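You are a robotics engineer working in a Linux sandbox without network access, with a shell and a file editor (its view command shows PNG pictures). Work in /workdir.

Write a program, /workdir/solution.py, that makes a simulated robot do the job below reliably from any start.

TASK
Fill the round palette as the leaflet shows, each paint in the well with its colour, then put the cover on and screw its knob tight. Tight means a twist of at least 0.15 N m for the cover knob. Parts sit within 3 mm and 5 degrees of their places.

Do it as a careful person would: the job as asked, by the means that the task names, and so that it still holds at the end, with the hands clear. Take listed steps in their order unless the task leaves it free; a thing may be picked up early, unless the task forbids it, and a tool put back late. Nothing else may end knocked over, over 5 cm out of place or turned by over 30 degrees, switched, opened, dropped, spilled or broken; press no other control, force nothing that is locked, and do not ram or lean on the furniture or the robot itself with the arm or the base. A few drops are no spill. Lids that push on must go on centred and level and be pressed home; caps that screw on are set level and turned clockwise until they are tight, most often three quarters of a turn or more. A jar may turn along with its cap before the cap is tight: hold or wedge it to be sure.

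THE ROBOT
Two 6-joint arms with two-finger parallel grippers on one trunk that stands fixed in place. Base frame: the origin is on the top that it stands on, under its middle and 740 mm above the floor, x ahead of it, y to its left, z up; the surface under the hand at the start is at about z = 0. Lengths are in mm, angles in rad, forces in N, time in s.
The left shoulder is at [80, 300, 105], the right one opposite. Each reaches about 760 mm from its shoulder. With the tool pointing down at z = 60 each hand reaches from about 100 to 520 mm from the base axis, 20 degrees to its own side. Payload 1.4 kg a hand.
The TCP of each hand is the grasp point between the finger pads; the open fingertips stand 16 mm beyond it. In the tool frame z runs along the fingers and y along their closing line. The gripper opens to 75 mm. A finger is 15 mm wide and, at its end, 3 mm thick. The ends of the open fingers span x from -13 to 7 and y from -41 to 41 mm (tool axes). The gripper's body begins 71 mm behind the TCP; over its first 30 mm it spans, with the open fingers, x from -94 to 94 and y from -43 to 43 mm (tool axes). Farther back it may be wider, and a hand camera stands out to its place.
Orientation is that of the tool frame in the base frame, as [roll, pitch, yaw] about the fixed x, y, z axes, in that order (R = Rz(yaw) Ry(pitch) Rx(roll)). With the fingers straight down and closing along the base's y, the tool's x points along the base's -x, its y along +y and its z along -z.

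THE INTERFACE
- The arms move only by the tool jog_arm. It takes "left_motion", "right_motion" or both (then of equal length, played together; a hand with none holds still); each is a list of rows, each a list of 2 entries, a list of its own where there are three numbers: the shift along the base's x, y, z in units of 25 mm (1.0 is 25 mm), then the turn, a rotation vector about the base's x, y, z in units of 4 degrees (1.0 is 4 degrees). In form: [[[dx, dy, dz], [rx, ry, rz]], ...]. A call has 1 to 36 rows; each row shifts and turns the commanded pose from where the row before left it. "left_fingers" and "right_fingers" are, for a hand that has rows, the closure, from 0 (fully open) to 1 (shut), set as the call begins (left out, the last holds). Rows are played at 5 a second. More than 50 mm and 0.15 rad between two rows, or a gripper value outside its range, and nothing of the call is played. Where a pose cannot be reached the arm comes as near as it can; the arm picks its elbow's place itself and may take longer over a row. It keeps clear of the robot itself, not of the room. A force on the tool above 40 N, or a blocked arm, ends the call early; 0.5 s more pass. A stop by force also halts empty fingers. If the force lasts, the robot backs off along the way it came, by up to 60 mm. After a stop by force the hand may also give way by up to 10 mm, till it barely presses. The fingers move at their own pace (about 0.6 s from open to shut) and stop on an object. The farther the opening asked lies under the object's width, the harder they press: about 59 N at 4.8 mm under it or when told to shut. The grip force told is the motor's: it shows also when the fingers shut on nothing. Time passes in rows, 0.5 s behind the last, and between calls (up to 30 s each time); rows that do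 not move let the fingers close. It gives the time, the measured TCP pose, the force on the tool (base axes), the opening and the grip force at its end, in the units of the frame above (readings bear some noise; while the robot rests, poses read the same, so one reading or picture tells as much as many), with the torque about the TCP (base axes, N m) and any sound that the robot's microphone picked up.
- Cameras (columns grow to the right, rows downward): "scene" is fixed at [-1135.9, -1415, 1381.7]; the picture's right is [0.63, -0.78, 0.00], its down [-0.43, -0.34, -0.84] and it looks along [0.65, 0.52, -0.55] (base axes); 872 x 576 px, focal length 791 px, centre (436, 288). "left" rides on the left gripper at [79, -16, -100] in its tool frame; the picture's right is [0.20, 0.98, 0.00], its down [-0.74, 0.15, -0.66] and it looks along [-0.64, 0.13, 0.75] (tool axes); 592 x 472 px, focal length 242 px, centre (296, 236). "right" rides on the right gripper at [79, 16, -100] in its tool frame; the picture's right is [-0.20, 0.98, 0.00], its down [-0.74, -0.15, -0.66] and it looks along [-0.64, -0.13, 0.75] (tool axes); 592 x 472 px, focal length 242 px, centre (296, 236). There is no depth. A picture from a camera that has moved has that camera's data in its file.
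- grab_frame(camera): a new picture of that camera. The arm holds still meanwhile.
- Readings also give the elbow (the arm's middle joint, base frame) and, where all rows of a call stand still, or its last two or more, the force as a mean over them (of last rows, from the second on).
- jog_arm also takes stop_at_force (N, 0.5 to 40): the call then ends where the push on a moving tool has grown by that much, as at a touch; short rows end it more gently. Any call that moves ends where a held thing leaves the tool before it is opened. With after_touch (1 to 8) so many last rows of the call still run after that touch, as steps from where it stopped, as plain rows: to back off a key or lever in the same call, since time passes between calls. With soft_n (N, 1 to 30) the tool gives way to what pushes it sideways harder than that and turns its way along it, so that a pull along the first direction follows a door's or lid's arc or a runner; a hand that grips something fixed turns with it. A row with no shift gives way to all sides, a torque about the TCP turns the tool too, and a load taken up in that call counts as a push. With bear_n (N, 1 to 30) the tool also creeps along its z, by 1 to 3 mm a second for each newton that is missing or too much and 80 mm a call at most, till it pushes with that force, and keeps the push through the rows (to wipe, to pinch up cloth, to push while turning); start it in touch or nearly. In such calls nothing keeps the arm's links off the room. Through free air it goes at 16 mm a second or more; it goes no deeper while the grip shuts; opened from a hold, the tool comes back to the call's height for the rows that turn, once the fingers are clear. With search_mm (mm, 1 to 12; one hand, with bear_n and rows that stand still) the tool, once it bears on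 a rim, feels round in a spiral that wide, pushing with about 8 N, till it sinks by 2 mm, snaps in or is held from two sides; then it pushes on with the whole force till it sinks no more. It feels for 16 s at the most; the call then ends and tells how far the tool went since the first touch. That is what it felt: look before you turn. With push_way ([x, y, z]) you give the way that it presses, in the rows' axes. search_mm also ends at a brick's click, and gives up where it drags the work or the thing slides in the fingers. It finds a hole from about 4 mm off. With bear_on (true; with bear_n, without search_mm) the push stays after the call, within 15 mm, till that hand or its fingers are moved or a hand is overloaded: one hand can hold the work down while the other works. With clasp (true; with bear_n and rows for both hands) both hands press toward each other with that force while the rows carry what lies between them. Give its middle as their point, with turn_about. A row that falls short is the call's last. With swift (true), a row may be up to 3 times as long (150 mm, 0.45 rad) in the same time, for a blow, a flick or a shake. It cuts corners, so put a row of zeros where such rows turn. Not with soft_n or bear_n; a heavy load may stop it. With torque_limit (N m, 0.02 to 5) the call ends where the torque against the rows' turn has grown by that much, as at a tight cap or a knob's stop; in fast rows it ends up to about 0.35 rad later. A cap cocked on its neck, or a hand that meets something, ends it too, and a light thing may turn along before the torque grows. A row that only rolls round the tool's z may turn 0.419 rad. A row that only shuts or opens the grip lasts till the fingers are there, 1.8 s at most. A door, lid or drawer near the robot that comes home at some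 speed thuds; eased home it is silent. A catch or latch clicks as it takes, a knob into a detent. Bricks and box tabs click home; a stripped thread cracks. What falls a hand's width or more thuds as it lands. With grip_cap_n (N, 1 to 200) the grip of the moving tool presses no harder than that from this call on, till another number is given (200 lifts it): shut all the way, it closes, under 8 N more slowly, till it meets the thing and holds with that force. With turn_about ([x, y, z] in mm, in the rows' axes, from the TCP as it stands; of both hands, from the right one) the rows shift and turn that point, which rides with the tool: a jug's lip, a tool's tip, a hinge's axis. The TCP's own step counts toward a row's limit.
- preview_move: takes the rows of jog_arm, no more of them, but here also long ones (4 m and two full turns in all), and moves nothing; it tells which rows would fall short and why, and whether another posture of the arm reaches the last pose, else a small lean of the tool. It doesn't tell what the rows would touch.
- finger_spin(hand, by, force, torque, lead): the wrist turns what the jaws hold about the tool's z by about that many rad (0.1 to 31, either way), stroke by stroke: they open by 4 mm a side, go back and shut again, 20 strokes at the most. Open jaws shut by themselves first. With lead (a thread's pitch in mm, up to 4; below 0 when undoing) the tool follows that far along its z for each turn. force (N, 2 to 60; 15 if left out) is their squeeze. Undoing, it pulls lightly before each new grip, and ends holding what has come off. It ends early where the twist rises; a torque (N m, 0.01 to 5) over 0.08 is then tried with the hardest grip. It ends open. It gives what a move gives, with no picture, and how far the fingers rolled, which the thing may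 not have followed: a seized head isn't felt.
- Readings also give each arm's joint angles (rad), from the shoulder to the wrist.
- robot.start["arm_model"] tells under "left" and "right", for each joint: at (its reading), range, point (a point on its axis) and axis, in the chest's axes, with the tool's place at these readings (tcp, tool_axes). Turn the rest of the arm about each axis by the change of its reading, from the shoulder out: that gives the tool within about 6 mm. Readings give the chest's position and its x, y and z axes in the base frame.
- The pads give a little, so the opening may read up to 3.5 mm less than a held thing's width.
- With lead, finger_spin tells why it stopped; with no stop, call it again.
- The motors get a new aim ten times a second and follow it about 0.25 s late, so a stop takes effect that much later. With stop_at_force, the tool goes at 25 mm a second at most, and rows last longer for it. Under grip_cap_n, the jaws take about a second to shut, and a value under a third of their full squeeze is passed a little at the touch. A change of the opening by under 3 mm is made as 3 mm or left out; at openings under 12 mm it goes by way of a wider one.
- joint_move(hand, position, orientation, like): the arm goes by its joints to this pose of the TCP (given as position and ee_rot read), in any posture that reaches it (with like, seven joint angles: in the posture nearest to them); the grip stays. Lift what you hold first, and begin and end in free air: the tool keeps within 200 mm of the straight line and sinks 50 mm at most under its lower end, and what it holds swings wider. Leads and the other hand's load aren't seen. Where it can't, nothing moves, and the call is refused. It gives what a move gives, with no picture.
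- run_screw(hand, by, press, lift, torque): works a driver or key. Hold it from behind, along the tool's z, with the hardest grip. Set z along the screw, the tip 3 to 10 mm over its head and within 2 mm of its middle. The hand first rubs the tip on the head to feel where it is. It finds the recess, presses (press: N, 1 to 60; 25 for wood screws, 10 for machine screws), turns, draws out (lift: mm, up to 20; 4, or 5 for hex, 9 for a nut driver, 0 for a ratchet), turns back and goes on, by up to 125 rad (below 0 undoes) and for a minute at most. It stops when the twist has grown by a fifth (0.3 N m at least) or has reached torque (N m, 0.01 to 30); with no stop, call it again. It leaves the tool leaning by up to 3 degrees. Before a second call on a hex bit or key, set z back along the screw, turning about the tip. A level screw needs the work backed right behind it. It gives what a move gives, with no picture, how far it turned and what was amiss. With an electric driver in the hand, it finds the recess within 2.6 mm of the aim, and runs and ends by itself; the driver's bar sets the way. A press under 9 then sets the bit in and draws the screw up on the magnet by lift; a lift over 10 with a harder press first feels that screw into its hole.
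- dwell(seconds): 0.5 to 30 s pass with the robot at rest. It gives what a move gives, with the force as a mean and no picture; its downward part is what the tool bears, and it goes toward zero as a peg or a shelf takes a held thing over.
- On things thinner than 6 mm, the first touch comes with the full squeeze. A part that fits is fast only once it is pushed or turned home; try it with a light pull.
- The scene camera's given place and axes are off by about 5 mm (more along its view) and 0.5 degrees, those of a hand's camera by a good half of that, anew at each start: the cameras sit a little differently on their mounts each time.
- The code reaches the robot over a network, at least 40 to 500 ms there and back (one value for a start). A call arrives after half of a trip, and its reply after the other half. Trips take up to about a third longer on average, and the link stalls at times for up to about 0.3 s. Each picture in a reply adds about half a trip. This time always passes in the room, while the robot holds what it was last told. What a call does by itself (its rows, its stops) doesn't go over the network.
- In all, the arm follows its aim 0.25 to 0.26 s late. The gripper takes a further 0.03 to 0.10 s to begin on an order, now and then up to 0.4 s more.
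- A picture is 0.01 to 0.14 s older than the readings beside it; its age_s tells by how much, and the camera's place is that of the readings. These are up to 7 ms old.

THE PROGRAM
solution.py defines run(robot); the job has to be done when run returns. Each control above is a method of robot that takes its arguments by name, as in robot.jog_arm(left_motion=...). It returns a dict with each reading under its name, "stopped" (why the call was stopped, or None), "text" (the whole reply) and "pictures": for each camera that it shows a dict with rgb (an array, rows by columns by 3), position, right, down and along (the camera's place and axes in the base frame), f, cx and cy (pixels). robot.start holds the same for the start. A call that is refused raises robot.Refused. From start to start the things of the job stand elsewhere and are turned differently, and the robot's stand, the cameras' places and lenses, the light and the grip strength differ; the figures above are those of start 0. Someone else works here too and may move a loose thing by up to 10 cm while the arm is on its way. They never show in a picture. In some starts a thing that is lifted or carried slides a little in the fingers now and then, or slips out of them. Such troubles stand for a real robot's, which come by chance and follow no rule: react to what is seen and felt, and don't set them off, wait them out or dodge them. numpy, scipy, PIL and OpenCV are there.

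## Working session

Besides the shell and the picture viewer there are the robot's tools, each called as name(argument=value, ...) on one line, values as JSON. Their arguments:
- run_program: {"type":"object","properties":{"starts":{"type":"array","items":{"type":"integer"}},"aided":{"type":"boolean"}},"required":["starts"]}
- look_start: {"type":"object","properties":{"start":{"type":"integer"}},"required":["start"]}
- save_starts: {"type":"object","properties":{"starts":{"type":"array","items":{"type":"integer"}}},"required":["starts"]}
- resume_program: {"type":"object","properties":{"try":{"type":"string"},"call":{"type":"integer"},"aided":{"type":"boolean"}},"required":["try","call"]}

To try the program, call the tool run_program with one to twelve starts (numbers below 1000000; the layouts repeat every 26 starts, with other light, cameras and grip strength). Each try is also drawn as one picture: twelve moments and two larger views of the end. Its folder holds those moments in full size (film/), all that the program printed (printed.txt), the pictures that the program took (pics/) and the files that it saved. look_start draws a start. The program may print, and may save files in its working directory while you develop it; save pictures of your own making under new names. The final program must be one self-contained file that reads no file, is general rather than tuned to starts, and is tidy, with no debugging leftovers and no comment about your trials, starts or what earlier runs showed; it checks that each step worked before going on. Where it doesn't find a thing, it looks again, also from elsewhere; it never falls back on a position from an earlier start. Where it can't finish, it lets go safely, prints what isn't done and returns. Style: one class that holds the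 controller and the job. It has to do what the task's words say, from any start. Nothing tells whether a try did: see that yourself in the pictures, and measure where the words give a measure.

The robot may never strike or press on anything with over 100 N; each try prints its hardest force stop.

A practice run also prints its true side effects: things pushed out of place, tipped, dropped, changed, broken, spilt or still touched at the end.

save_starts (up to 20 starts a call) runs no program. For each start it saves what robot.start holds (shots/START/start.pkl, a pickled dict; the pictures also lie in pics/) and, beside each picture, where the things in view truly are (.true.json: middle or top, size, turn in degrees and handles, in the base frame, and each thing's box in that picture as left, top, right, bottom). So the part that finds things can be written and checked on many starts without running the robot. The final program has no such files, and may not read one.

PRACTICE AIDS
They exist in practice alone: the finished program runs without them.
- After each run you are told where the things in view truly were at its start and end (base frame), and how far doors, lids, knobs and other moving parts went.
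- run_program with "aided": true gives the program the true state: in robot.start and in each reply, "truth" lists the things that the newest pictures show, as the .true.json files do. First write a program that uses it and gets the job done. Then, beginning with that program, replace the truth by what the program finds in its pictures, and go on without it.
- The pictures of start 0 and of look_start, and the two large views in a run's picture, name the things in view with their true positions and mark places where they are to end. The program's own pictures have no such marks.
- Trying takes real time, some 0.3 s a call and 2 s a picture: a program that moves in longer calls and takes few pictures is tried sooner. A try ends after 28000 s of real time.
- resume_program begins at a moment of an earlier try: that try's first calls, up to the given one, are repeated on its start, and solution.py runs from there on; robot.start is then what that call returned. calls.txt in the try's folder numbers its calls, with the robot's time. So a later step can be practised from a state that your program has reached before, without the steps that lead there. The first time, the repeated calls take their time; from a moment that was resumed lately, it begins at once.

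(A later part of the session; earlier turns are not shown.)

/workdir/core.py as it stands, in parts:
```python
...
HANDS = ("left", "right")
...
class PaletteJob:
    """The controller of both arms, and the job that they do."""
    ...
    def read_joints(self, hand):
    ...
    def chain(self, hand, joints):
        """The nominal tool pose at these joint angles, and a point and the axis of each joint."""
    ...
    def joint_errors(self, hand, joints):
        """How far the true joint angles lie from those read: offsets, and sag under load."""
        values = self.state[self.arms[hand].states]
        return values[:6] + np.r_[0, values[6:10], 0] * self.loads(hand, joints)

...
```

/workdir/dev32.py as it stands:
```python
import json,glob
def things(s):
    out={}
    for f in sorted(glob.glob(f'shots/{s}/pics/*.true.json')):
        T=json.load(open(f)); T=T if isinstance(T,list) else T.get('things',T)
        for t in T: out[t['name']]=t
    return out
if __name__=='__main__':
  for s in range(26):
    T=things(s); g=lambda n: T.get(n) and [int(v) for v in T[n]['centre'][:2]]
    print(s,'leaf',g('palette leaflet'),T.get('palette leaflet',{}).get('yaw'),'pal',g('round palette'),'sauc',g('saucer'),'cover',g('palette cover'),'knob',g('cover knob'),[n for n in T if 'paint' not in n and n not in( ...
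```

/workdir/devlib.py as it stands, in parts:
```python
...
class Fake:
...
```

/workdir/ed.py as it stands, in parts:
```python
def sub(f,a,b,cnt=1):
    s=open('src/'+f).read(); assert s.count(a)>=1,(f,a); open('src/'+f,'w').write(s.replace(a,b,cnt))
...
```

View /workdir/tmp/a.png

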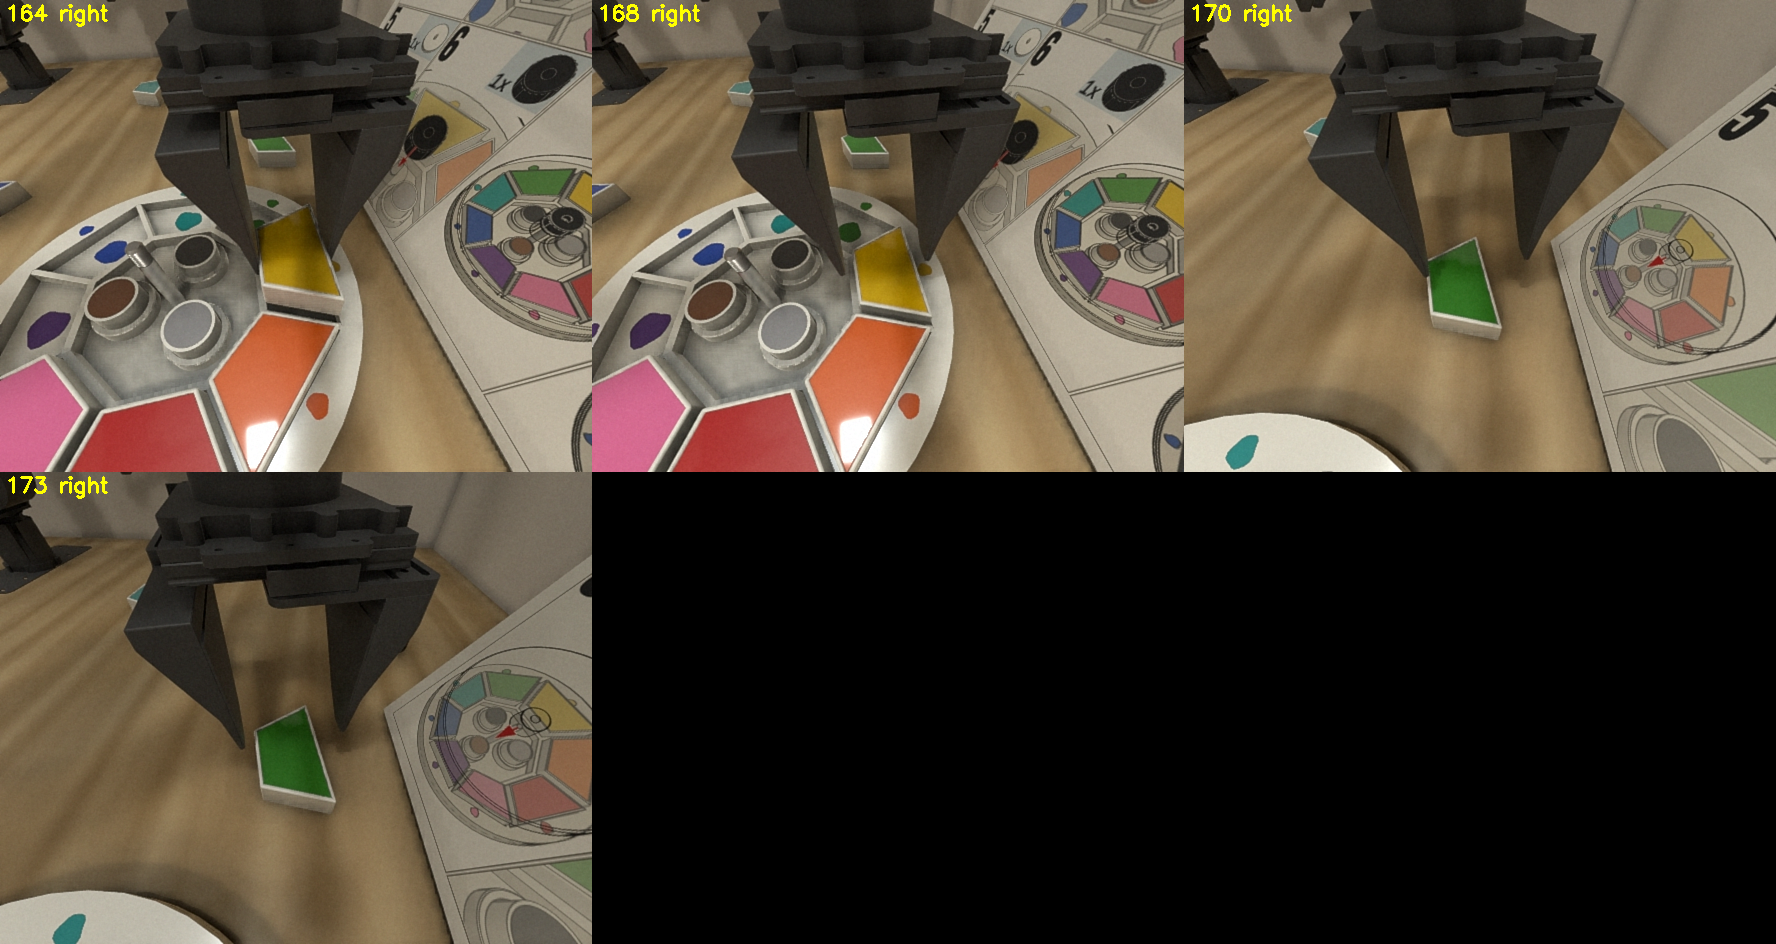

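```bash
cd /workdir && cat > dev66.py <<'E'
import sys
from devlib import *
from multiprocessing import Pool
def one(d):
    st,log,views=pickle.load(open(d+'/log.pkl','rb'))
    if st is None: return []
    J=PaletteJob(Fake(st)); out=[]
    for h in HANDS:
        vs=[v for v in views if v['hand']==h]; best=None
        if not vs or len(vs[-1]['state'])!=len(J.state): continue
        J.state=vs[-1]['state'].copy()
        rows=[(r[h+'_joint angles'][4],r) for n,name,kw,r in log if name=='jog_arm' and h+'_motion' in kw]
        q,r=max(rows,key=lambda x:x[0]); J.readings=r; j=J.read_joints(h); e=J.joint_errors(h,j)
        ax=J.chain(h,j)[2][3]
        out.append((int(d.split('start')[1])%26,h,d[5:],q,e[3],q+e[3],ax@r[h+'_moment'],e[1],e[2]))
    return out
ds=[d for d in sorted(glob.glob('runs/*')) if os.path.exists(d+'/log.pkl') and os.path.exists(d+'/cp_pink.pkl') and os.path.exists(d+'/cp_black.pkl')]
R=sorted([r for o in Pool(2).map(one,ds) for r in o],key=lambda r:(r[1],r[4]))
for r in R:
    if r[3]>1.42 or r[4]>0.04: print('%2d %-5s %s max %.3f err %.3f true %.3f M %.2f  e1 %.3f e2 %.3f'%r)
E
python3 dev66.py
```

```text
24 left  023_start50 max 1.513 err -0.066 true 1.447 M 0.03  e1 0.002 e2 -0.012
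 8 left  040_start86 max 1.445 err -0.061 true 1.384 M 0.08  e1 -0.009 e2 0.002
 8 left  015_start8 max 1.442 err -0.057 true 1.385 M -0.05  e1 -0.009 e2 0.010
 8 left  023_start34 max 1.452 err -0.056 true 1.396 M 0.08  e1 -0.009 e2 0.000
 8 left  019_start34 max 1.501 err -0.054 true 1.447 M -0.04  e1 -0.010 e2 0.001
 8 left  018_start34 max 1.491 err -0.046 true 1.445 M 0.03  e1 -0.008 e2 -0.009
14 left  017_start40 max 1.489 err -0.044 true 1.445 M -0.01  e1 0.003 e2 0.005
14 left  019_start40 max 1.513 err -0.037 true 1.476 M -0.04  e1 -0.000 e2 0.000
 4 left  015_start4 max 1.494 err -0.037 true 1.457 M -0.01  e1 -0.011 e2 0.022
10 left  018_start36 max 1.504 err -0.037 true 1.467 M 0.06  e1 -0.008 e2 0.010
19 left  040_start71 max 1.484 err -0.037 true 1.447 M -0.06  e1 -0.007 e2 0.005
19 left  023_start45 max 1.471 err -0.036 true 1.435 M 0.12  e1 -0.004 e2 0.001
14 left  040_start66 max 1.506 err -0.036 true 1.470 M 0.01  e1 0.003 e2 -0.012
10 left  036_start62 max 1.496 err -0.033 true 1.463 M 0.01  e1 -0.008 e2 0.012
17 left  018_start43 max 1.442 err -0.033 true 1.409 M -0.02  e1 -0.014 e2 0.019
 4 left  026_start4 max 1.499 err -0.031 true 1.468 M -0.07  e1 0.006 e2 -0.004
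11 left  017_start37 max 1.494 err -0.030 true 1.464 M -0.03  e1 -0.004 e2 0.014
 2 left  018_start28 max 1.492 err -0.028 true 1.464 M -0.01  e1 0.005 e2 -0.005
 2 left  036_start54 max 1.478 err -0.028 true 1.450 M 0.08  e1 -0.003 e2 0.006
14 left  018_start40 max 1.497 err -0.026 true 1.471 M -0.00  e1 -0.002 e2 -0.002
 3 left  036_start55 max 1.480 err -0.026 true 1.454 M -0.03  e1 0.003 e2 -0.010
17 left  040_start69 max 1.454 err -0.025 true 1.429 M 0.01  e1 -0.004 e2 0.002
 3 left  018_start29 max 1.468 err -0.023 true 1.445 M -0.02  e1 0.003 e2 -0.014
 4 left  036_start56 max 1.482 err -0.022 true 1.460 M 0.02  e1 0.001 e2 -0.005
11 left  036_start63 max 1.485 err -0.020 true 1.465 M -0.07  e1 -0.002 e2 -0.002
 2 left  026_start28 max 1.473 err -0.019 true 1.454 M -0.03  e1 0.011 e2 -0.017
13 left  018_start39 max 1.515 err -0.011 true 1.504 M 0.01  e1 -0.002 e2 0.010
13 left  040_start65 max 1.459 err -0.006 true 1.453 M 0.05  e1 -0.003 e2 0.007
 9 left  018_start35 max 1.499 err 0.002 true 1.501 M 0.02  e1 0.001 e2 -0.003
20 left  023_start46 max 1.520 err 0.002 true 1.522 M -0.07  e1 -0.002 e2 0.008
21 left  024_start47 max 1.436 err 0.003 true 1.439 M 0.08  e1 -0.002 e2 0.003
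15 left  017_start41 max 1.482 err 0.004 true 1.486 M -0.00  e1 -0.003 e2 0.016
21 left  040_start73 max 1.442 err 0.006 true 1.448 M 0.04  e1 -0.001 e2 -0.002
21 left  023_start47 max 1.435 err 0.007 true 1.442 M 0.06  e1 0.002 e2 0.005
 9 left  036_start61 max 1.484 err 0.008 true 1.492 M -0.04  e1 0.005 e2 -0.008
15 left  040_start67 max 1.491 err 0.013 true 1.504 M -0.03  e1 0.004 e2 -0.003
20 left  040_start72 max 1.477 err 0.015 true 1.492 M 0.00  e1 0.003 e2 -0.002
 0 left  026_start0 max 1.478 err 0.024 true 1.502 M -0.05  e1 -0.003 e2 0.004
25 left  023_start51 max 1.435 err 0.024 true 1.459 M -0.03  e1 -0.002 e2 0.012
 5 left  019_start31 max 1.475 err 0.031 true 1.506 M -0.01  e1 0.024 e2 -0.005
 5 left  023_start31 max 1.312 err 0.041 true 1.353 M 0.00  e1 0.008 e2 -0.009
16 left  023_start42 max 1.426 err 0.046 true 1.472 M -0.03  e1 0.005 e2 0.003
 6 left  036_start58 max 1.395 err 0.055 true 1.450 M 0.00  e1 0.019 e2 -0.009
 7 left  036_start59 max 1.457 err 0.059 true 1.516 M -0.11  e1 0.005 e2 0.001
22 left  023_start48 max 1.407 err 0.068 true 1.475 M -0.11  e1 0.010 e2 -0.005
 6 left  018_start32 max 1.363 err 0.071 true 1.434 M -0.44  e1 0.011 e2 -0.006
18 left  023_start44 max 1.393 err 0.071 true 1.464 M -0.02  e1 0.019 e2 -0.009
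 7 left  018_start33 max 1.456 err 0.078 true 1.534 M -0.04  e1 0.029 e2 -0.028
22 left  040_start74 max 1.435 err 0.083 true 1.518 M -0.15  e1 0.011 e2 -0.010
18 left  040_start70 max 1.370 err 0.087 true 1.457 M 0.00  e1 0.010 e2 0.006
20 right 023_start46 max 1.504 err -0.066 true 1.438 M 0.04  e1 0.001 e2 -0.001
20 right 040_start72 max 1.484 err -0.064 true 1.420 M 0.09  e1 -0.003 e2 -0.006
 1 right 014_start1 max 1.436 err -0.059 true 1.377 M 0.05  e1 -0.001 e2 0.001
 1 right 036_start53 max 1.429 err -0.058 true 1.371 M 0.07  e1 -0.002 e2 0.001
25 right 023_start51 max 1.513 err -0.052 true 1.461 M 0.07  e1 0.001 e2 -0.002
24 right 023_start50 max 1.524 err -0.027 true 1.497 M -0.00  e1 0.006 e2 -0.007
 2 right 026_start28 max 1.447 err -0.021 true 1.426 M -0.07  e1 -0.008 e2 0.004
11 right 017_start37 max 1.534 err -0.020 true 1.514 M -0.05  e1 -0.005 e2 0.010
11 right 036_start63 max 1.531 err -0.016 true 1.515 M -0.08  e1 -0.004 e2 0.005
 2 right 018_start28 max 1.461 err -0.015 true 1.446 M -0.03  e1 0.006 e2 -0.000
 2 right 036_start54 max 1.424 err -0.014 true 1.410 M 0.06  e1 0.004 e2 0.000
 3 right 036_start55 max 1.445 err -0.014 true 1.431 M 0.05  e1 0.002 e2 -0.002
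 3 right 018_start29 max 1.452 err -0.012 true 1.440 M 0.04  e1 -0.004 e2 0.004
 7 right 018_start33 max 1.504 err 0.001 true 1.505 M -0.03  e1 0.001 e2 0.008
 7 right 036_start59 max 1.463 err 0.002 true 1.465 M 0.07  e1 0.001 e2 0.006
14 right 017_start40 max 1.485 err 0.004 true 1.489 M -0.07  e1 -0.005 e2 0.010
15 right 017_start41 max 1.494 err 0.008 true 1.502 M -0.07  e1 0.002 e2 0.006
 5 right 019_start31 max 1.478 err 0.009 true 1.487 M -0.04  e1 0.009 e2 0.010
15 right 040_start67 max 1.484 err 0.010 true 1.494 M -0.05  e1 0.002 e2 0.004
 8 right 015_start8 max 1.442 err 0.011 true 1.453 M -0.05  e1 -0.019 e2 0.030
14 right 040_start66 max 1.450 err 0.011 true 1.461 M -0.05  e1 0.004 e2 0.009
14 right 019_start40 max 1.480 err 0.012 true 1.492 M -0.06  e1 0.006 e2 0.005
 5 right 036_start57 max 1.452 err 0.012 true 1.464 M -0.00  e1 0.011 e2 0.011
 8 right 040_start86 max 1.445 err 0.014 true 1.459 M 0.00  e1 0.008 e2 0.019
 5 right 024_start31 max 1.450 err 0.014 true 1.464 M -0.00  e1 0.012 e2 0.014
 8 right 023_start34 max 1.440 err 0.014 true 1.454 M 0.03  e1 0.011 e2 0.016
 4 right 036_start56 max 1.513 err 0.015 true 1.528 M -0.03  e1 -0.002 e2 0.009
10 right 018_start36 max 1.438 err 0.021 true 1.459 M 0.05  e1 0.009 e2 0.010
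 4 right 015_start4 max 1.487 err 0.021 true 1.508 M 0.02  e1 -0.002 e2 0.008
 0 right 026_start0 max 1.491 err 0.021 true 1.512 M -0.01  e1 -0.000 e2 0.008
13 right 019_start39 max 1.501 err 0.021 true 1.522 M -0.08  e1 -0.001 e2 0.005
13 right 040_start65 max 1.497 err 0.021 true 1.518 M -0.03  e1 0.002 e2 0.005
16 right 023_start42 max 1.477 err 0.022 true 1.499 M 0.00  e1 -0.003 e2 0.015
22 right 023_start48 max 1.466 err 0.023 true 1.489 M -0.05  e1 0.007 e2 -0.001
 0 right 036_start52 max 1.478 err 0.024 true 1.502 M 0.07  e1 0.007 e2 0.007
22 right 040_start74 max 1.482 err 0.024 true 1.506 M -0.08  e1 0.010 e2 -0.002
19 right 040_start71 max 1.487 err 0.024 true 1.511 M -0.15  e1 -0.003 e2 0.011
19 right 023_start45 max 1.487 err 0.025 true 1.512 M -0.11  e1 -0.001 e2 0.010
17 right 040_start69 max 1.464 err 0.030 true 1.494 M -0.03  e1 0.009 e2 0.003
17 right 018_start43 max 1.485 err 0.033 true 1.518 M -0.02  e1 0.013 e2 -0.002
18 right 023_start44 max 1.436 err 0.037 true 1.473 M -0.01  e1 0.005 e2 0.005
18 right 040_start70 max 1.473 err 0.040 true 1.513 M -0.04  e1 0.006 e2 0.003
 9 right 018_start35 max 1.438 err 0.042 true 1.480 M 0.06  e1 -0.000 e2 0.011
 9 right 036_start61 max 1.454 err 0.044 true 1.498 M -0.02  e1 0.002 e2 0.007
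23 right 019_start49 max 1.464 err 0.046 true 1.510 M -0.08  e1 0.008 e2 0.001
23 right 023_start49 max 1.464 err 0.048 true 1.512 M -0.08  e1 0.004 e2 0.006
12 right 040_start64 max 1.454 err 0.051 true 1.505 M -0.25  e1 0.018 e2 0.021
12 right 023_start38 max 1.449 err 0.054 true 1.503 M -0.28  e1 -0.002 e2 0.021
21 right 023_start47 max 1.492 err 0.064 true 1.556 M 0.19  e1 -0.013 e2 0.015
21 right 040_start73 max 1.421 err 0.065 true 1.486 M -0.06  e1 0.004 e2 0.014
21 right 024_start47 max 1.354 err 0.076 true 1.430 M -0.13  e1 0.008 e2 0.016
```

```bash
cd /workdir && cat dev13.py; cat ed.py; grep -h "out of reach" -r runs/0[234]*/calls.txt 2>/dev/null | head -3; python3 - <<'E'
import pickle,glob,re,collections
C=collections.Counter()
for f in glob.glob('runs/0[1234]*/log.pkl'):
    st,log,views=pickle.load(open(f,'rb'))
    for n,name,kw,r in log:
        if name=='jog_arm':
            for l in r['text'].split('\n'):
                if 'out of reach' in l: C[re.sub(r'\d+\.\d+|row \d+','#',l)[:200]]+=1
for k,v in C.most_common(): print(v,k)
E
```

```text
import sys,time
from devlib import *
from dev32 import things
class F(Fake):
    def preview_move(s,**k): return {}
off=np.array(eval(sys.argv[1]),float)
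for s in [int(a) for a in sys.argv[2:]] or range(26):
    J=PaletteJob(F(pickle.load(open(f'shots/{s}/start.pkl','rb')))); T=things(s); J.take_turn=lambda h:None; J.hindrance=lambda *a:0
    for n in THINGS:
        p=truth(T.values(),n)
        if p is not None: J.known[n]=frame(off)@p
    if 'palette leaflet' in T: J.leaflet=np.r_[np.array(T['palette leaflet']['centre'][:2])-[104,0],0]+off
    out=[]; t=time.time()
    for n in PARTS:
        if n not in J.known: continue
        try:
            m,h,hold=J.plan_fetch(n); assert m==n,m; tool=J.known[n]@hold; w=opening_for(n,hold); J.route(h,backed(tool,36),w); po=J.posture_of(h,tool)/DEG
            lw,rm=J.leeway(h,tool,w),J.room(n,J.known[n],hold)
            if lw<15 or rm<8 or (lean_of(hold@TOOL_DOWN)>25*DEG) or w==75: out.append(f"{n}:{h[0]}{'X' if w==75 else ''} lw{lw:.0f} room{rm:.0f} p{po[3]:.0f} s{po[4]:.0f} r{po[5]:.0f}")
        except (Failure,AssertionError) as e: out.append(f'{n} FAIL {str(e)[:9]} {J.known[n][:2,3]}')
        J.seated.append(n); del J.known[n]
    print(s,'%.0fs'%(time.time()-t),' | '.join(out),flush=True)
def sub(f,a,b,cnt=1):
    s=open('src/'+f).read(); assert s.count(a)>=1,(f,a); open('src/'+f,'w').write(s.replace(a,b,cnt))
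def cut(f,start,end,new):
    s=open('src/'+f).read(); i=s.index(start); j=s.index(end,i) if end else len(s); open('src/'+f,'w').write(s[:i]+new+s[j:])
22 left hand out of reach, approached as far as the arm can: # (#: the arm would meet the other arm; short by # mm and # rad)
19 left hand out of reach, approached as far as the arm can: # (#: the arm would meet the robot's body; short by # mm and # rad)
17 right hand out of reach, approached as far as the arm can: # (#: the arm would meet the robot's body; short by # mm and # rad)
8 right hand out of reach, approached as far as the arm can: # (#: joint 4 at its end (1 is at the shoulder); short by # mm and # rad)
1 right hand out of reach, approached as far as the arm can: # (#: joint 6 at its end (1 is at the shoulder); short by # mm and # rad)
1 right hand out of reach, approached as far as the arm can: # (#: the arm can't take that pose from this posture; short by # mm and # rad)
1 right hand out of reach, approached as far as the arm can: # (#: the arm would meet the other arm; short by # mm and # rad)
```

```bash
cd /workdir && cat > dev67.py <<'E'
import sys
from devlib import *
for d,h in (('040_start64','right'),('023_start38','right'),('040_start73','right'),('040_start74','left'),('018_start32','left'),('040_start70','left')):
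    st,log,views=pickle.load(open('runs/'+d+'/log.pkl','rb')); J=PaletteJob(Fake(st)); R=[]
    for n,name,kw,r in log:
        if name=='jog_arm' and h+'_motion' in kw:
            J.readings=r; j=J.read_joints(h); R.append((r[h+'_joint angles'][4],J.chain(h,j)[2][3]@r[h+'_moment'],n))
    R=sorted(R)[::-1]
    print(d,' '.join('%.3f:%.2f(%d)'%r for r in R[:34:1] if r[0]>1.25))
E
python3 dev67.py
```

```text
040_start64 1.454:-0.25(198) 1.452:-0.32(196) 1.450:-0.28(197) 1.449:-0.20(193) 1.449:-0.26(195) 1.445:-0.29(192) 1.445:-0.34(190) 1.442:-0.31(189) 1.442:-0.33(187) 1.440:-0.33(184) 1.438:-0.30(186) 1.436:-0.24(183) 1.436:-0.28(181) 1.431:-0.32(180) 1.429:-0.35(178) 1.426:-0.24(174) 1.424:-0.34(172) 1.422:-0.06(175) 1.422:-0.07(177) 1.408:-0.30(169) 1.386:-0.32(171) 1.286:0.03(4) 1.278:0.01(2) 1.278:-0.02(115) 1.272:0.04(6) 1.271:0.01(12) 1.265:-0.01(65) 1.258:-0.01(23) 1.255:0.03(81) 1.251:0.02(98)
023_start38 1.449:-0.28(181) 1.435:-0.02(182) 1.435:-0.03(184) 1.408:0.04(185) 1.408:-0.28(176) 1.407:0.05(186) 1.403:-0.20(180) 1.400:-0.24(178) 1.377:0.00(194) 1.377:-0.07(193) 1.295:0.01(4) 1.295:-0.06(369) 1.290:0.03(2) 1.286:0.00(218) 1.283:-0.03(196) 1.281:-0.02(6) 1.279:-0.02(12) 1.278:0.02(83) 1.278:-0.00(217) 1.276:-0.01(124) 1.272:0.00(220) 1.272:-0.03(378) 1.271:0.01(255) 1.267:-0.01(501) 1.267:-0.04(323) 1.265:-0.04(67) 1.262:-0.05(23) 1.255:-0.00(360)
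040_start73 1.421:-0.06(30) 1.417:-0.04(34) 1.381:-0.47(210) 1.379:-0.57(209) 1.354:-0.03(200) 1.339:0.04(125) 1.337:-0.02(202) 1.337:-0.20(203) 1.335:0.02(33) 1.335:-0.01(32) 1.316:0.05(21) 1.297:0.06(368) 1.288:-0.04(136) 1.285:0.06(205) 1.274:0.00(4) 1.271:0.03(127) 1.267:0.03(6) 1.267:-0.06(212) 1.264:0.04(2) 1.260:0.03(379) 1.260:-0.02(388) 1.251:-0.05(146)
040_start74 1.435:-0.15(142) 1.435:-0.17(143) 1.398:0.02(130) 1.395:0.02(122) 1.382:-0.03(156) 1.382:-0.34(128) 1.382:-0.34(120) 1.377:-0.07(160) 1.360:0.06(145) 1.306:-0.05(154) 1.297:0.06(124) 1.295:0.04(147) 1.295:-0.01(132) 1.286:0.01(159) 1.286:-0.02(158) 1.285:0.04(141) 1.285:0.01(139) 1.283:0.03(138) 1.283:-0.03(136) 1.281:0.00(134) 1.271:0.07(1) 1.260:-0.02(468) 1.258:-0.04(467) 1.255:-0.02(84)
018_start32 1.363:-0.44(115) 1.340:-0.06(140) 1.326:-0.01(144) 1.285:0.03(1) 1.267:-0.06(425) 1.265:-0.05(426) 1.258:-0.02(145) 1.251:0.05(427) 1.251:-0.01(11)
040_start70 1.370:0.00(381) 1.368:-0.08(386) 1.356:-0.41(379) 1.354:-0.53(372) 1.325:-0.59(373) 1.318:-0.02(200) 1.316:-0.67(375) 1.306:-0.08(211) 1.299:-0.54(377) 1.292:-0.69(376) 1.274:0.01(1) 1.267:-0.03(202) 1.265:-0.03(493) 1.262:-0.06(492)
```

```bash
cd /workdir && cat > dev68.py <<'E'
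import sys
from devlib import *
for d in sorted(glob.glob('runs/0[1-4]*')):
    if not os.path.exists(d+'/log.pkl') or not os.path.exists(d+'/cp_black.pkl'): continue
    st,log,views=pickle.load(open(d+'/log.pkl','rb'))
    if st is None: continue
    J=PaletteJob(Fake(st))
    for n,name,kw,r in log:
        for h in HANDS:
            if name=='jog_arm' and h+'_motion' in kw and r[h+'_joint angles'][4]>1.2:
                J.readings=r; j=J.read_joints(h); M=J.chain(h,j)[2][3]@r[h+'_moment']
                vs=[v for v in views if v['n']<=n]
                if M<-0.2 and vs and len(vs[-1]['state'])==len(J.state) and '040_start64' not in d:
                    J.state=vs[-1]['state'].copy(); e=J.joint_errors(h,j)
                    ax=J.chain(h,j); lever=np.cross(np.array(r[h+'_position'])-ax[1][3],r[h+'_contact_force'])@ax[2][3]/1000
                    print(d[5:],n,h[0],np.round(r[h+'_joint angles'],2)[[0,1,3,4,5,6]].tolist(),'e',np.round(e[1:4],3).tolist(),'M %.2f tq %.2f'%(M,M+lever),r[h+'_position'],r[h+'_contact_force'])
E
python3 dev68.py | head -60; grep -E '!!|plan' runs/040_start70/notes.txt | tail -22 | cut -c1-200
```

```text
014_start1 414 r [0.38, 0.14, 1.85, 1.22, 1.57, 1.68] e [-0.006, 0.001, -0.059] M -0.33 tq -0.64 [317.0, -151.4, 82.3] [1.0, 1.2, 1.5]
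014_start1 426 r [0.37, 0.15, 1.84, 1.23, 1.57, 1.67] e [-0.007, 0.001, -0.059] M -0.48 tq -0.18 [317.0, -152.4, 82.2] [-0.2, -2.7, 1.7]
014_start1 432 r [0.37, 0.15, 1.84, 1.23, 1.57, 1.67] e [-0.007, 0.001, -0.059] M -0.76 tq -0.72 [317.2, -152.1, 81.4] [-0.2, 0.0, -0.7]
014_start1 456 r [0.38, 0.15, 1.85, 1.22, 1.57, 1.67] e [-0.007, 0.001, -0.059] M -0.69 tq 0.09 [316.7, -151.3, 78.7] [-3.1, -0.9, 0.6]
014_start1 461 r [0.66, 0.14, 1.86, 1.21, 1.57, -1.68] e [-0.007, 0.001, -0.059] M -0.27 tq -0.03 [318.9, -154.8, 78.8] [-0.4, -1.1, -0.1]
014_start1 469 r [0.37, 0.15, 1.86, 1.21, 1.57, 1.67] e [-0.007, 0.001, -0.059] M -0.55 tq -0.63 [317.2, -153.0, 77.3] [-0.2, 1.7, 1.7]
014_start1 475 r [0.44, 0.31, 1.66, 1.24, 1.58, 0.57] e [-0.005, 0.001, -0.059] M -0.46 tq -0.47 [317.7, -153.0, 79.5] [1.0, -0.8, 2.3]
014_start1 477 r [0.38, 0.18, 1.82, 1.22, 1.58, 1.48] e [-0.007, 0.001, -0.059] M -0.49 tq -0.50 [317.0, -151.8, 77.3] [0.0, 0.3, 0.6]
014_start13 457 r [0.1, 1.0, 0.51, 1.47, 1.26, 1.91] e [-0.001, 0.013, 0.016] M -0.31 tq 1.96 [580.9, -157.2, 109.1] [-12.2, -2.2, 7.5]
014_start13 461 r [0.11, 1.0, 0.52, 1.47, 1.28, 1.88] e [-0.002, 0.014, 0.015] M -1.20 tq 4.11 [579.3, -154.7, 105.1] [-25.5, -3.7, 5.6]
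014_start13 781 r [0.12, 0.97, 0.48, 1.47, 1.3, 1.83] e [-0.002, 0.015, 0.017] M -0.35 tq 0.47 [580.0, -151.0, 127.5] [-4.7, -1.0, 3.5]
014_start13 786 r [0.12, 0.96, 0.52, 1.48, 1.3, 1.84] e [-0.002, 0.015, 0.016] M -0.33 tq -0.34 [573.8, -152.6, 121.0] [-0.3, -0.6, 1.6]
015_start4 859 r [0.26, 0.46, 1.44, 1.23, 1.6, 0.54] e [-0.004, 0.007, 0.021] M -0.55 tq -0.12 [397.5, -192.7, 76.4] [-1.0, -2.5, 1.2]
015_start8 201 l [0.31, 0.42, 1.52, 1.23, 1.53, -1.07] e [-0.01, 0.01, -0.056] M -0.22 tq 0.17 [402.4, 221.3, 74.4] [-1.1, 0.7, 3.3]
015_start8 214 l [0.33, 0.48, 1.47, 1.34, 1.57, -1.06] e [-0.008, 0.01, -0.058] M -0.45 tq 0.50 [388.6, 227.2, 70.4] [-4.1, -0.4, 1.1]
015_start8 216 l [0.3, 0.5, 1.49, 1.32, 1.54, -1.11] e [-0.009, 0.01, -0.057] M -1.95 tq 1.66 [390.6, 235.1, 58.0] [-12.0, 0.6, 14.8]
015_start8 218 l [0.29, 0.49, 1.52, 1.29, 1.52, -1.13] e [-0.009, 0.01, -0.057] M -2.76 tq 2.31 [392.2, 234.8, 53.4] [-16.6, 2.2, 21.5]
015_start8 225 l [0.28, 0.44, 1.45, 1.25, 1.53, -1.11] e [-0.009, 0.009, -0.054] M -1.36 tq -0.30 [417.9, 229.6, 80.6] [-3.2, 0.9, 11.9]
015_start8 227 l [0.28, 0.43, 1.48, 1.21, 1.53, -1.11] e [-0.009, 0.01, -0.055] M -1.91 tq 1.31 [419.5, 228.5, 76.7] [-12.3, 1.9, 14.6]
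017_start37 421 r [0.25, 0.27, 1.7, 1.21, 1.56, 0.57] e [-0.008, 0.01, -0.022] M -0.27 tq -0.27 [339.2, -202.2, 80.6] [0.2, -0.5, 0.4]
018_start28 456 r [0.28, 0.33, 1.62, 1.22, 1.59, 0.57] e [0.003, -0.0, -0.017] M -0.39 tq -0.72 [353.5, -192.8, 78.1] [2.0, -1.0, 1.3]
018_start32 115 l [0.51, 1.04, 0.43, 1.36, 1.48, -0.91] e [0.016, 0.007, 0.066] M -0.44 tq 1.23 [535.7, 58.6, 82.2] [-5.7, 3.1, -2.4]
018_start32 360 r [0.42, 0.18, 1.79, 1.2, 1.55, -1.66] e [-0.006, 0.005, -0.018] M -0.27 tq -0.43 [363.1, -210.7, 84.9] [0.6, 0.3, 0.1]
018_start32 416 r [0.21, 0.35, 1.6, 1.22, 1.56, 0.61] e [-0.001, 0.002, -0.013] M -0.25 tq -0.27 [366.4, -207.1, 78.6] [0.4, 0.0, 1.6]
018_start33 416 r [0.12, 0.3, 1.65, 1.21, 1.56, 1.7] e [-0.003, 0.008, -0.002] M -0.62 tq -1.08 [402.9, -211.3, 82.8] [1.8, 1.1, 1.5]
018_start33 428 r [0.13, 0.3, 1.65, 1.2, 1.55, 1.71] e [-0.002, 0.007, -0.002] M -0.90 tq -0.45 [403.0, -209.5, 82.2] [-1.7, -1.9, 0.7]
018_start49 77 r [1.58, 0.67, 1.66, 1.29, 2.1, -0.66] e [0.005, -0.005, 0.046] M -0.29 tq 0.47 [165.5, -20.6, 22.0] [1.1, -2.2, 3.2]
018_start49 79 r [1.58, 0.67, 1.66, 1.29, 2.1, -0.66] e [0.005, -0.005, 0.046] M -0.30 tq 0.60 [165.6, -20.6, 22.1] [0.9, -3.2, 3.0]
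018_start49 81 r [1.58, 0.67, 1.66, 1.29, 2.1, -0.66] e [0.005, -0.005, 0.046] M -0.31 tq 0.33 [165.6, -20.6, 22.1] [0.4, -1.4, 3.3]
018_start49 83 r [1.58, 0.67, 1.66, 1.3, 2.1, -0.66] e [0.005, -0.005, 0.046] M -0.29 tq 0.71 [165.6, -20.6, 22.1] [1.0, -3.2, 3.8]
019_start39 439 r [0.2, 0.39, 1.51, 1.23, 1.54, 1.67] e [-0.001, 0.007, 0.02] M -0.90 tq -0.69 [421.4, -178.9, 87.0] [-0.9, 0.0, 0.2]
019_start39 451 r [0.19, 0.38, 1.53, 1.22, 1.54, 1.68] e [-0.0, 0.005, 0.021] M -0.69 tq -0.78 [421.0, -179.2, 85.2] [0.5, -0.6, -0.7]
019_start39 457 r [0.2, 0.39, 1.52, 1.22, 1.55, 1.68] e [-0.0, 0.004, 0.021] M -0.66 tq -0.79 [421.1, -179.6, 85.5] [0.5, -0.1, 1.6]
019_start39 463 r [0.2, 0.38, 1.53, 1.21, 1.54, 1.68] e [-0.001, 0.005, 0.021] M -0.57 tq -1.20 [421.0, -178.5, 84.6] [2.6, 0.0, 2.7]
019_start39 469 r [0.2, 0.38, 1.54, 1.21, 1.54, 1.68] e [-0.001, 0.005, 0.021] M -0.43 tq -0.88 [420.9, -178.2, 83.8] [1.6, 1.2, 2.3]
019_start39 481 r [0.25, 0.58, 1.26, 1.3, 1.54, 0.55] e [-0.001, 0.005, 0.021] M -0.58 tq -0.67 [422.1, -178.8, 80.4] [0.5, -0.5, 0.0]
019_start39 488 r [0.25, 0.58, 1.26, 1.3, 1.54, 0.56] e [-0.001, 0.005, 0.021] M -0.24 tq 0.03 [421.5, -178.5, 80.0] [-0.9, -0.8, 0.5]
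019_start39 490 r [0.2, 0.45, 1.45, 1.23, 1.54, 1.31] e [-0.001, 0.005, 0.021] M -0.33 tq -0.61 [421.4, -179.8, 81.1] [1.3, -0.4, 1.4]
023_start38 176 r [0.66, 0.98, 0.6, 1.41, 1.56, -1.14] e [-0.0, 0.019, 0.052] M -0.28 tq 2.01 [480.0, -18.7, 71.4] [-6.6, -6.5, -3.7]
023_start38 178 r [0.68, 1.03, 0.56, 1.4, 1.55, -1.13] e [0.001, 0.019, 0.051] M -0.24 tq -0.51 [480.4, -9.5, 53.2] [0.2, 1.7, -1.3]
023_start38 181 r [0.68, 0.83, 0.68, 1.45, 1.55, -1.09] e [0.001, 0.019, 0.052] M -0.28 tq -1.82 [456.1, -26.8, 119.3] [5.4, 3.3, 1.2]
023_start44 83 r [0.87, 0.68, 1.52, 1.35, 1.24, 0.55] e [0.003, 0.008, 0.037] M -0.25 tq -0.12 [192.6, -25.6, 23.5] [1.4, 1.4, 4.1]
023_start44 378 l [0.27, 0.98, 0.59, 1.37, 1.54, 1.07] e [0.021, 0.005, 0.073] M -0.28 tq 1.49 [542.8, 121.0, 76.3] [-6.6, 2.6, -3.0]
023_start44 381 l [0.27, 0.98, 0.58, 1.36, 1.54, 1.07] e [0.021, 0.005, 0.073] M -0.34 tq 0.89 [546.5, 119.5, 79.5] [-4.5, 2.1, -2.1]
023_start44 382 l [0.27, 0.86, 0.58, 1.39, 1.55, 1.05] e [0.021, 0.005, 0.075] M -0.29 tq -1.74 [538.5, 122.7, 134.4] [5.8, -1.9, 0.4]
023_start44 383 l [0.27, 0.85, 0.59, 1.39, 1.55, 1.05] e [0.021, 0.005, 0.075] M -0.32 tq -1.54 [536.1, 123.6, 133.8] [5.0, -1.5, 0.0]
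023_start44 385 l [0.43, 0.96, 0.57, 1.36, 1.54, -1.35] e [0.05, 0.01, 0.076] M -0.34 tq 1.56 [555.4, 113.1, 88.3] [-6.7, 3.2, -2.9]
023_start46 457 r [0.55, -0.16, 2.15, 1.23, 1.56, -1.74] e [-0.009, -0.001, -0.066] M -0.55 tq -0.53 [264.5, -222.9, 78.6] [0.2, -0.5, 0.3]
023_start46 475 r [0.55, -0.16, 2.16, 1.22, 1.55, -1.74] e [-0.009, -0.001, -0.066] M -0.51 tq -0.09 [264.3, -223.0, 78.0] [-1.5, -0.8, 0.6]
023_start46 476 r [0.18, -0.16, 2.16, 1.22, 1.56, 1.54] e [-0.009, -0.001, -0.066] M -0.35 tq -0.73 [254.7, -218.2, 78.7] [1.7, 0.7, 2.4]
023_start46 488 r [0.55, -0.16, 2.16, 1.22, 1.56, -1.74] e [-0.009, -0.001, -0.066] M -0.57 tq -0.59 [264.4, -223.0, 76.5] [0.0, 0.2, 0.2]
023_start46 493 r [0.19, -0.1, 2.11, 1.2, 1.56, 1.18] e [-0.008, -0.001, -0.066] M -0.40 tq -0.27 [254.8, -219.6, 78.6] [-0.2, 0.0, 2.5]
023_start48 138 l [0.53, 0.96, 0.61, 1.39, 1.56, -1.39] e [0.024, 0.004, 0.061] M -0.36 tq 2.09 [526.9, 73.6, 79.5] [-8.2, 5.2, -3.8]
023_start51 363 r [0.2, 0.3, 1.64, 1.28, 1.57, 1.66] e [-0.007, 0.001, -0.056] M -0.64 tq -0.83 [378.8, -192.6, 83.8] [0.9, 0.3, 2.1]
023_start51 368 r [0.44, 0.28, 1.67, 1.25, 1.56, -1.75] e [-0.007, 0.0, -0.055] M -0.21 tq -0.27 [382.3, -195.2, 82.7] [0.3, -0.1, -0.3]
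023_start51 386 r [0.43, 0.28, 1.68, 1.24, 1.56, -1.75] e [-0.004, -0.001, -0.052] M -0.31 tq -0.48 [382.6, -195.9, 80.1] [0.4, 0.9, 0.2]
023_start51 411 r [0.25, 0.47, 1.44, 1.3, 1.57, 0.53] e [-0.002, -0.002, -0.052] M -0.42 tq -0.54 [379.6, -194.8, 80.2] [0.7, -0.8, -0.1]
023_start51 412 r [0.19, 0.3, 1.66, 1.25, 1.57, 1.66] e [-0.004, -0.002, -0.052] M -0.44 tq -0.81 [379.0, -192.6, 77.5] [1.6, 0.3, 1.8]
023_start51 418 r [0.25, 0.47, 1.44, 1.3, 1.57, 0.53] e [-0.002, -0.002, -0.052] M -0.35 tq -0.65 [379.8, -194.5, 79.2] [2.0, -1.1, 1.7]
023_start51 420 r [0.2, 0.36, 1.6, 1.25, 1.57, 1.29] e [-0.003, -0.002, -0.052] M -0.60 tq -0.52 [379.2, -193.3, 77.6] [0.0, -1.3, 0.6]
[88 t=137] plan pink left [ 0.   0.  25.5] yaw -90.0 lean 0.0 at [318.47 237.95   0.  ] yaw 10.4 lean 0.0 1.3s lw 56 room 20
[105 t=167] plan pink right [ 0.   0.  25.5] yaw 90.0 lean 0.0 at [180. -40.   0.] yaw 15.0 lean 0.0 0.0s lw 59 room 20
[123 t=203] plan red right [ 0.   0.  25.5] yaw 90.0 lean 0.0 at [329.11  34.1    0.  ] yaw -19.4 lean 0.0 0.0s lw 60 room 20
[140 t=233] plan orange left [ 0.   0.  25.5] yaw -90.0 lean 0.0 at [427.96 149.57   0.  ] yaw -5.3 lean 0.0 1.1s lw 60 room 20
[159 t=267] plan orange right [ 0.   0.  25.5] yaw 90.0 lean 0.0 at [180. -40.   0.] yaw 15.0 lean 0.0 0.0s lw 59 room 20
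[177 t=300] plan yellow right [ 0.   0.  25.5] yaw 90.0 lean 0.0 at [167.45 104.88   0.  ] yaw 10.1 lean 0.0 0.0s lw 30 room 20
[198 t=337] plan green left [ 0.    2.09 22.35] yaw -90.0 lean 8.0 at [462.27  33.58   0.  ] yaw 28.4 lean 0.0 0.6s lw 60 room 17
[217 t=373] plan green right [ 0.   0.  25.5] yaw 90.0 lean 0.0 at [180. -40.   0.] yaw 15.0 lean 0.0 0.0s lw 59 room 20
[237 t=409] plan teal left [ 0.   0.  25.5] yaw 90.0 lean 0.0 at [238.66 264.14   0.  ] yaw -22.1 lean 0.0 1.0s lw 37 room 20
[256 t=446] plan teal right [ 0.   0.  25.5] yaw -90.0 lean 0.0 at [180. -40.   0.] yaw -165.0 lean 0.0 0.0s lw 59 room 20
[276 t=484] plan blue right [ 0.   0.  25.5] yaw 90.0 lean 0.0 at [243.87  23.17   0.  ] yaw -3.0 lean 0.0 1.2s lw 60 room 20
[294 t=515] plan blue right [ 0.   0.  25.5] yaw -90.0 lean 0.0 at [180.  20.   0.] yaw -90.0 lean 0.0 0.0s lw 50 room 20
[313 t=551] plan purple left [ 0.   0.  25.5] yaw -90.0 lean 0.0 at [248.42 126.68   0.  ] yaw -1.0 lean 0.0 1.0s lw 55 room 20
[332 t=584] plan purple right [ 0.   0.  25.5] yaw -90.0 lean 0.0 at [180.  20.   0.] yaw 60.0 lean 0.0 0.0s lw 60 room 20
[350 t=617] plan cover right [ 0.  0. 38.] yaw -15.0 lean 0.0 at [ 336.01 -405.49    0.  ] yaw -6.1 lean 0.0 0.0s lw 60 room 25
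[370 t=656] plan knob left [ 0.  0. 20.] yaw 45.0 lean 0.0 at [506.6  138.67   0.  ] yaw 0.1 lean 0.0 0.4s lw 60 room 15
[373 t=664] !! recover knob ([521.0, 137.0, 9.0], -92.0, 0)
[378 t=671] !! recovered [507.24 139.13   0.  ] yaw 0.1 lean 0.0 ([521.0, 137.0, 9.0], -92.0, 0)
[378 t=671] plan knob left [ 0.  0. 20.] yaw -90.0 lean 0.0 at [507.24 139.13   0.  ] yaw 0.1 lean 0.0 0.4s lw 60 room 15
[392 t=696] plan knob right [ 0.  0. 20.] yaw 45.0 lean 0.0 at [180.  20.   0.] yaw 30.0 lean 0.0 0.0s lw 60 room 15
[413 t=733] !! gauge knob rot [ 0.02 -0.    0.  ] pos [ 0.73  0.05 -0.96] ([327.0, -145.0, 79.0], -110.0, 0)
[482 t=945] !! takes twist True friction 0.07500000000000001 read 0.41
```

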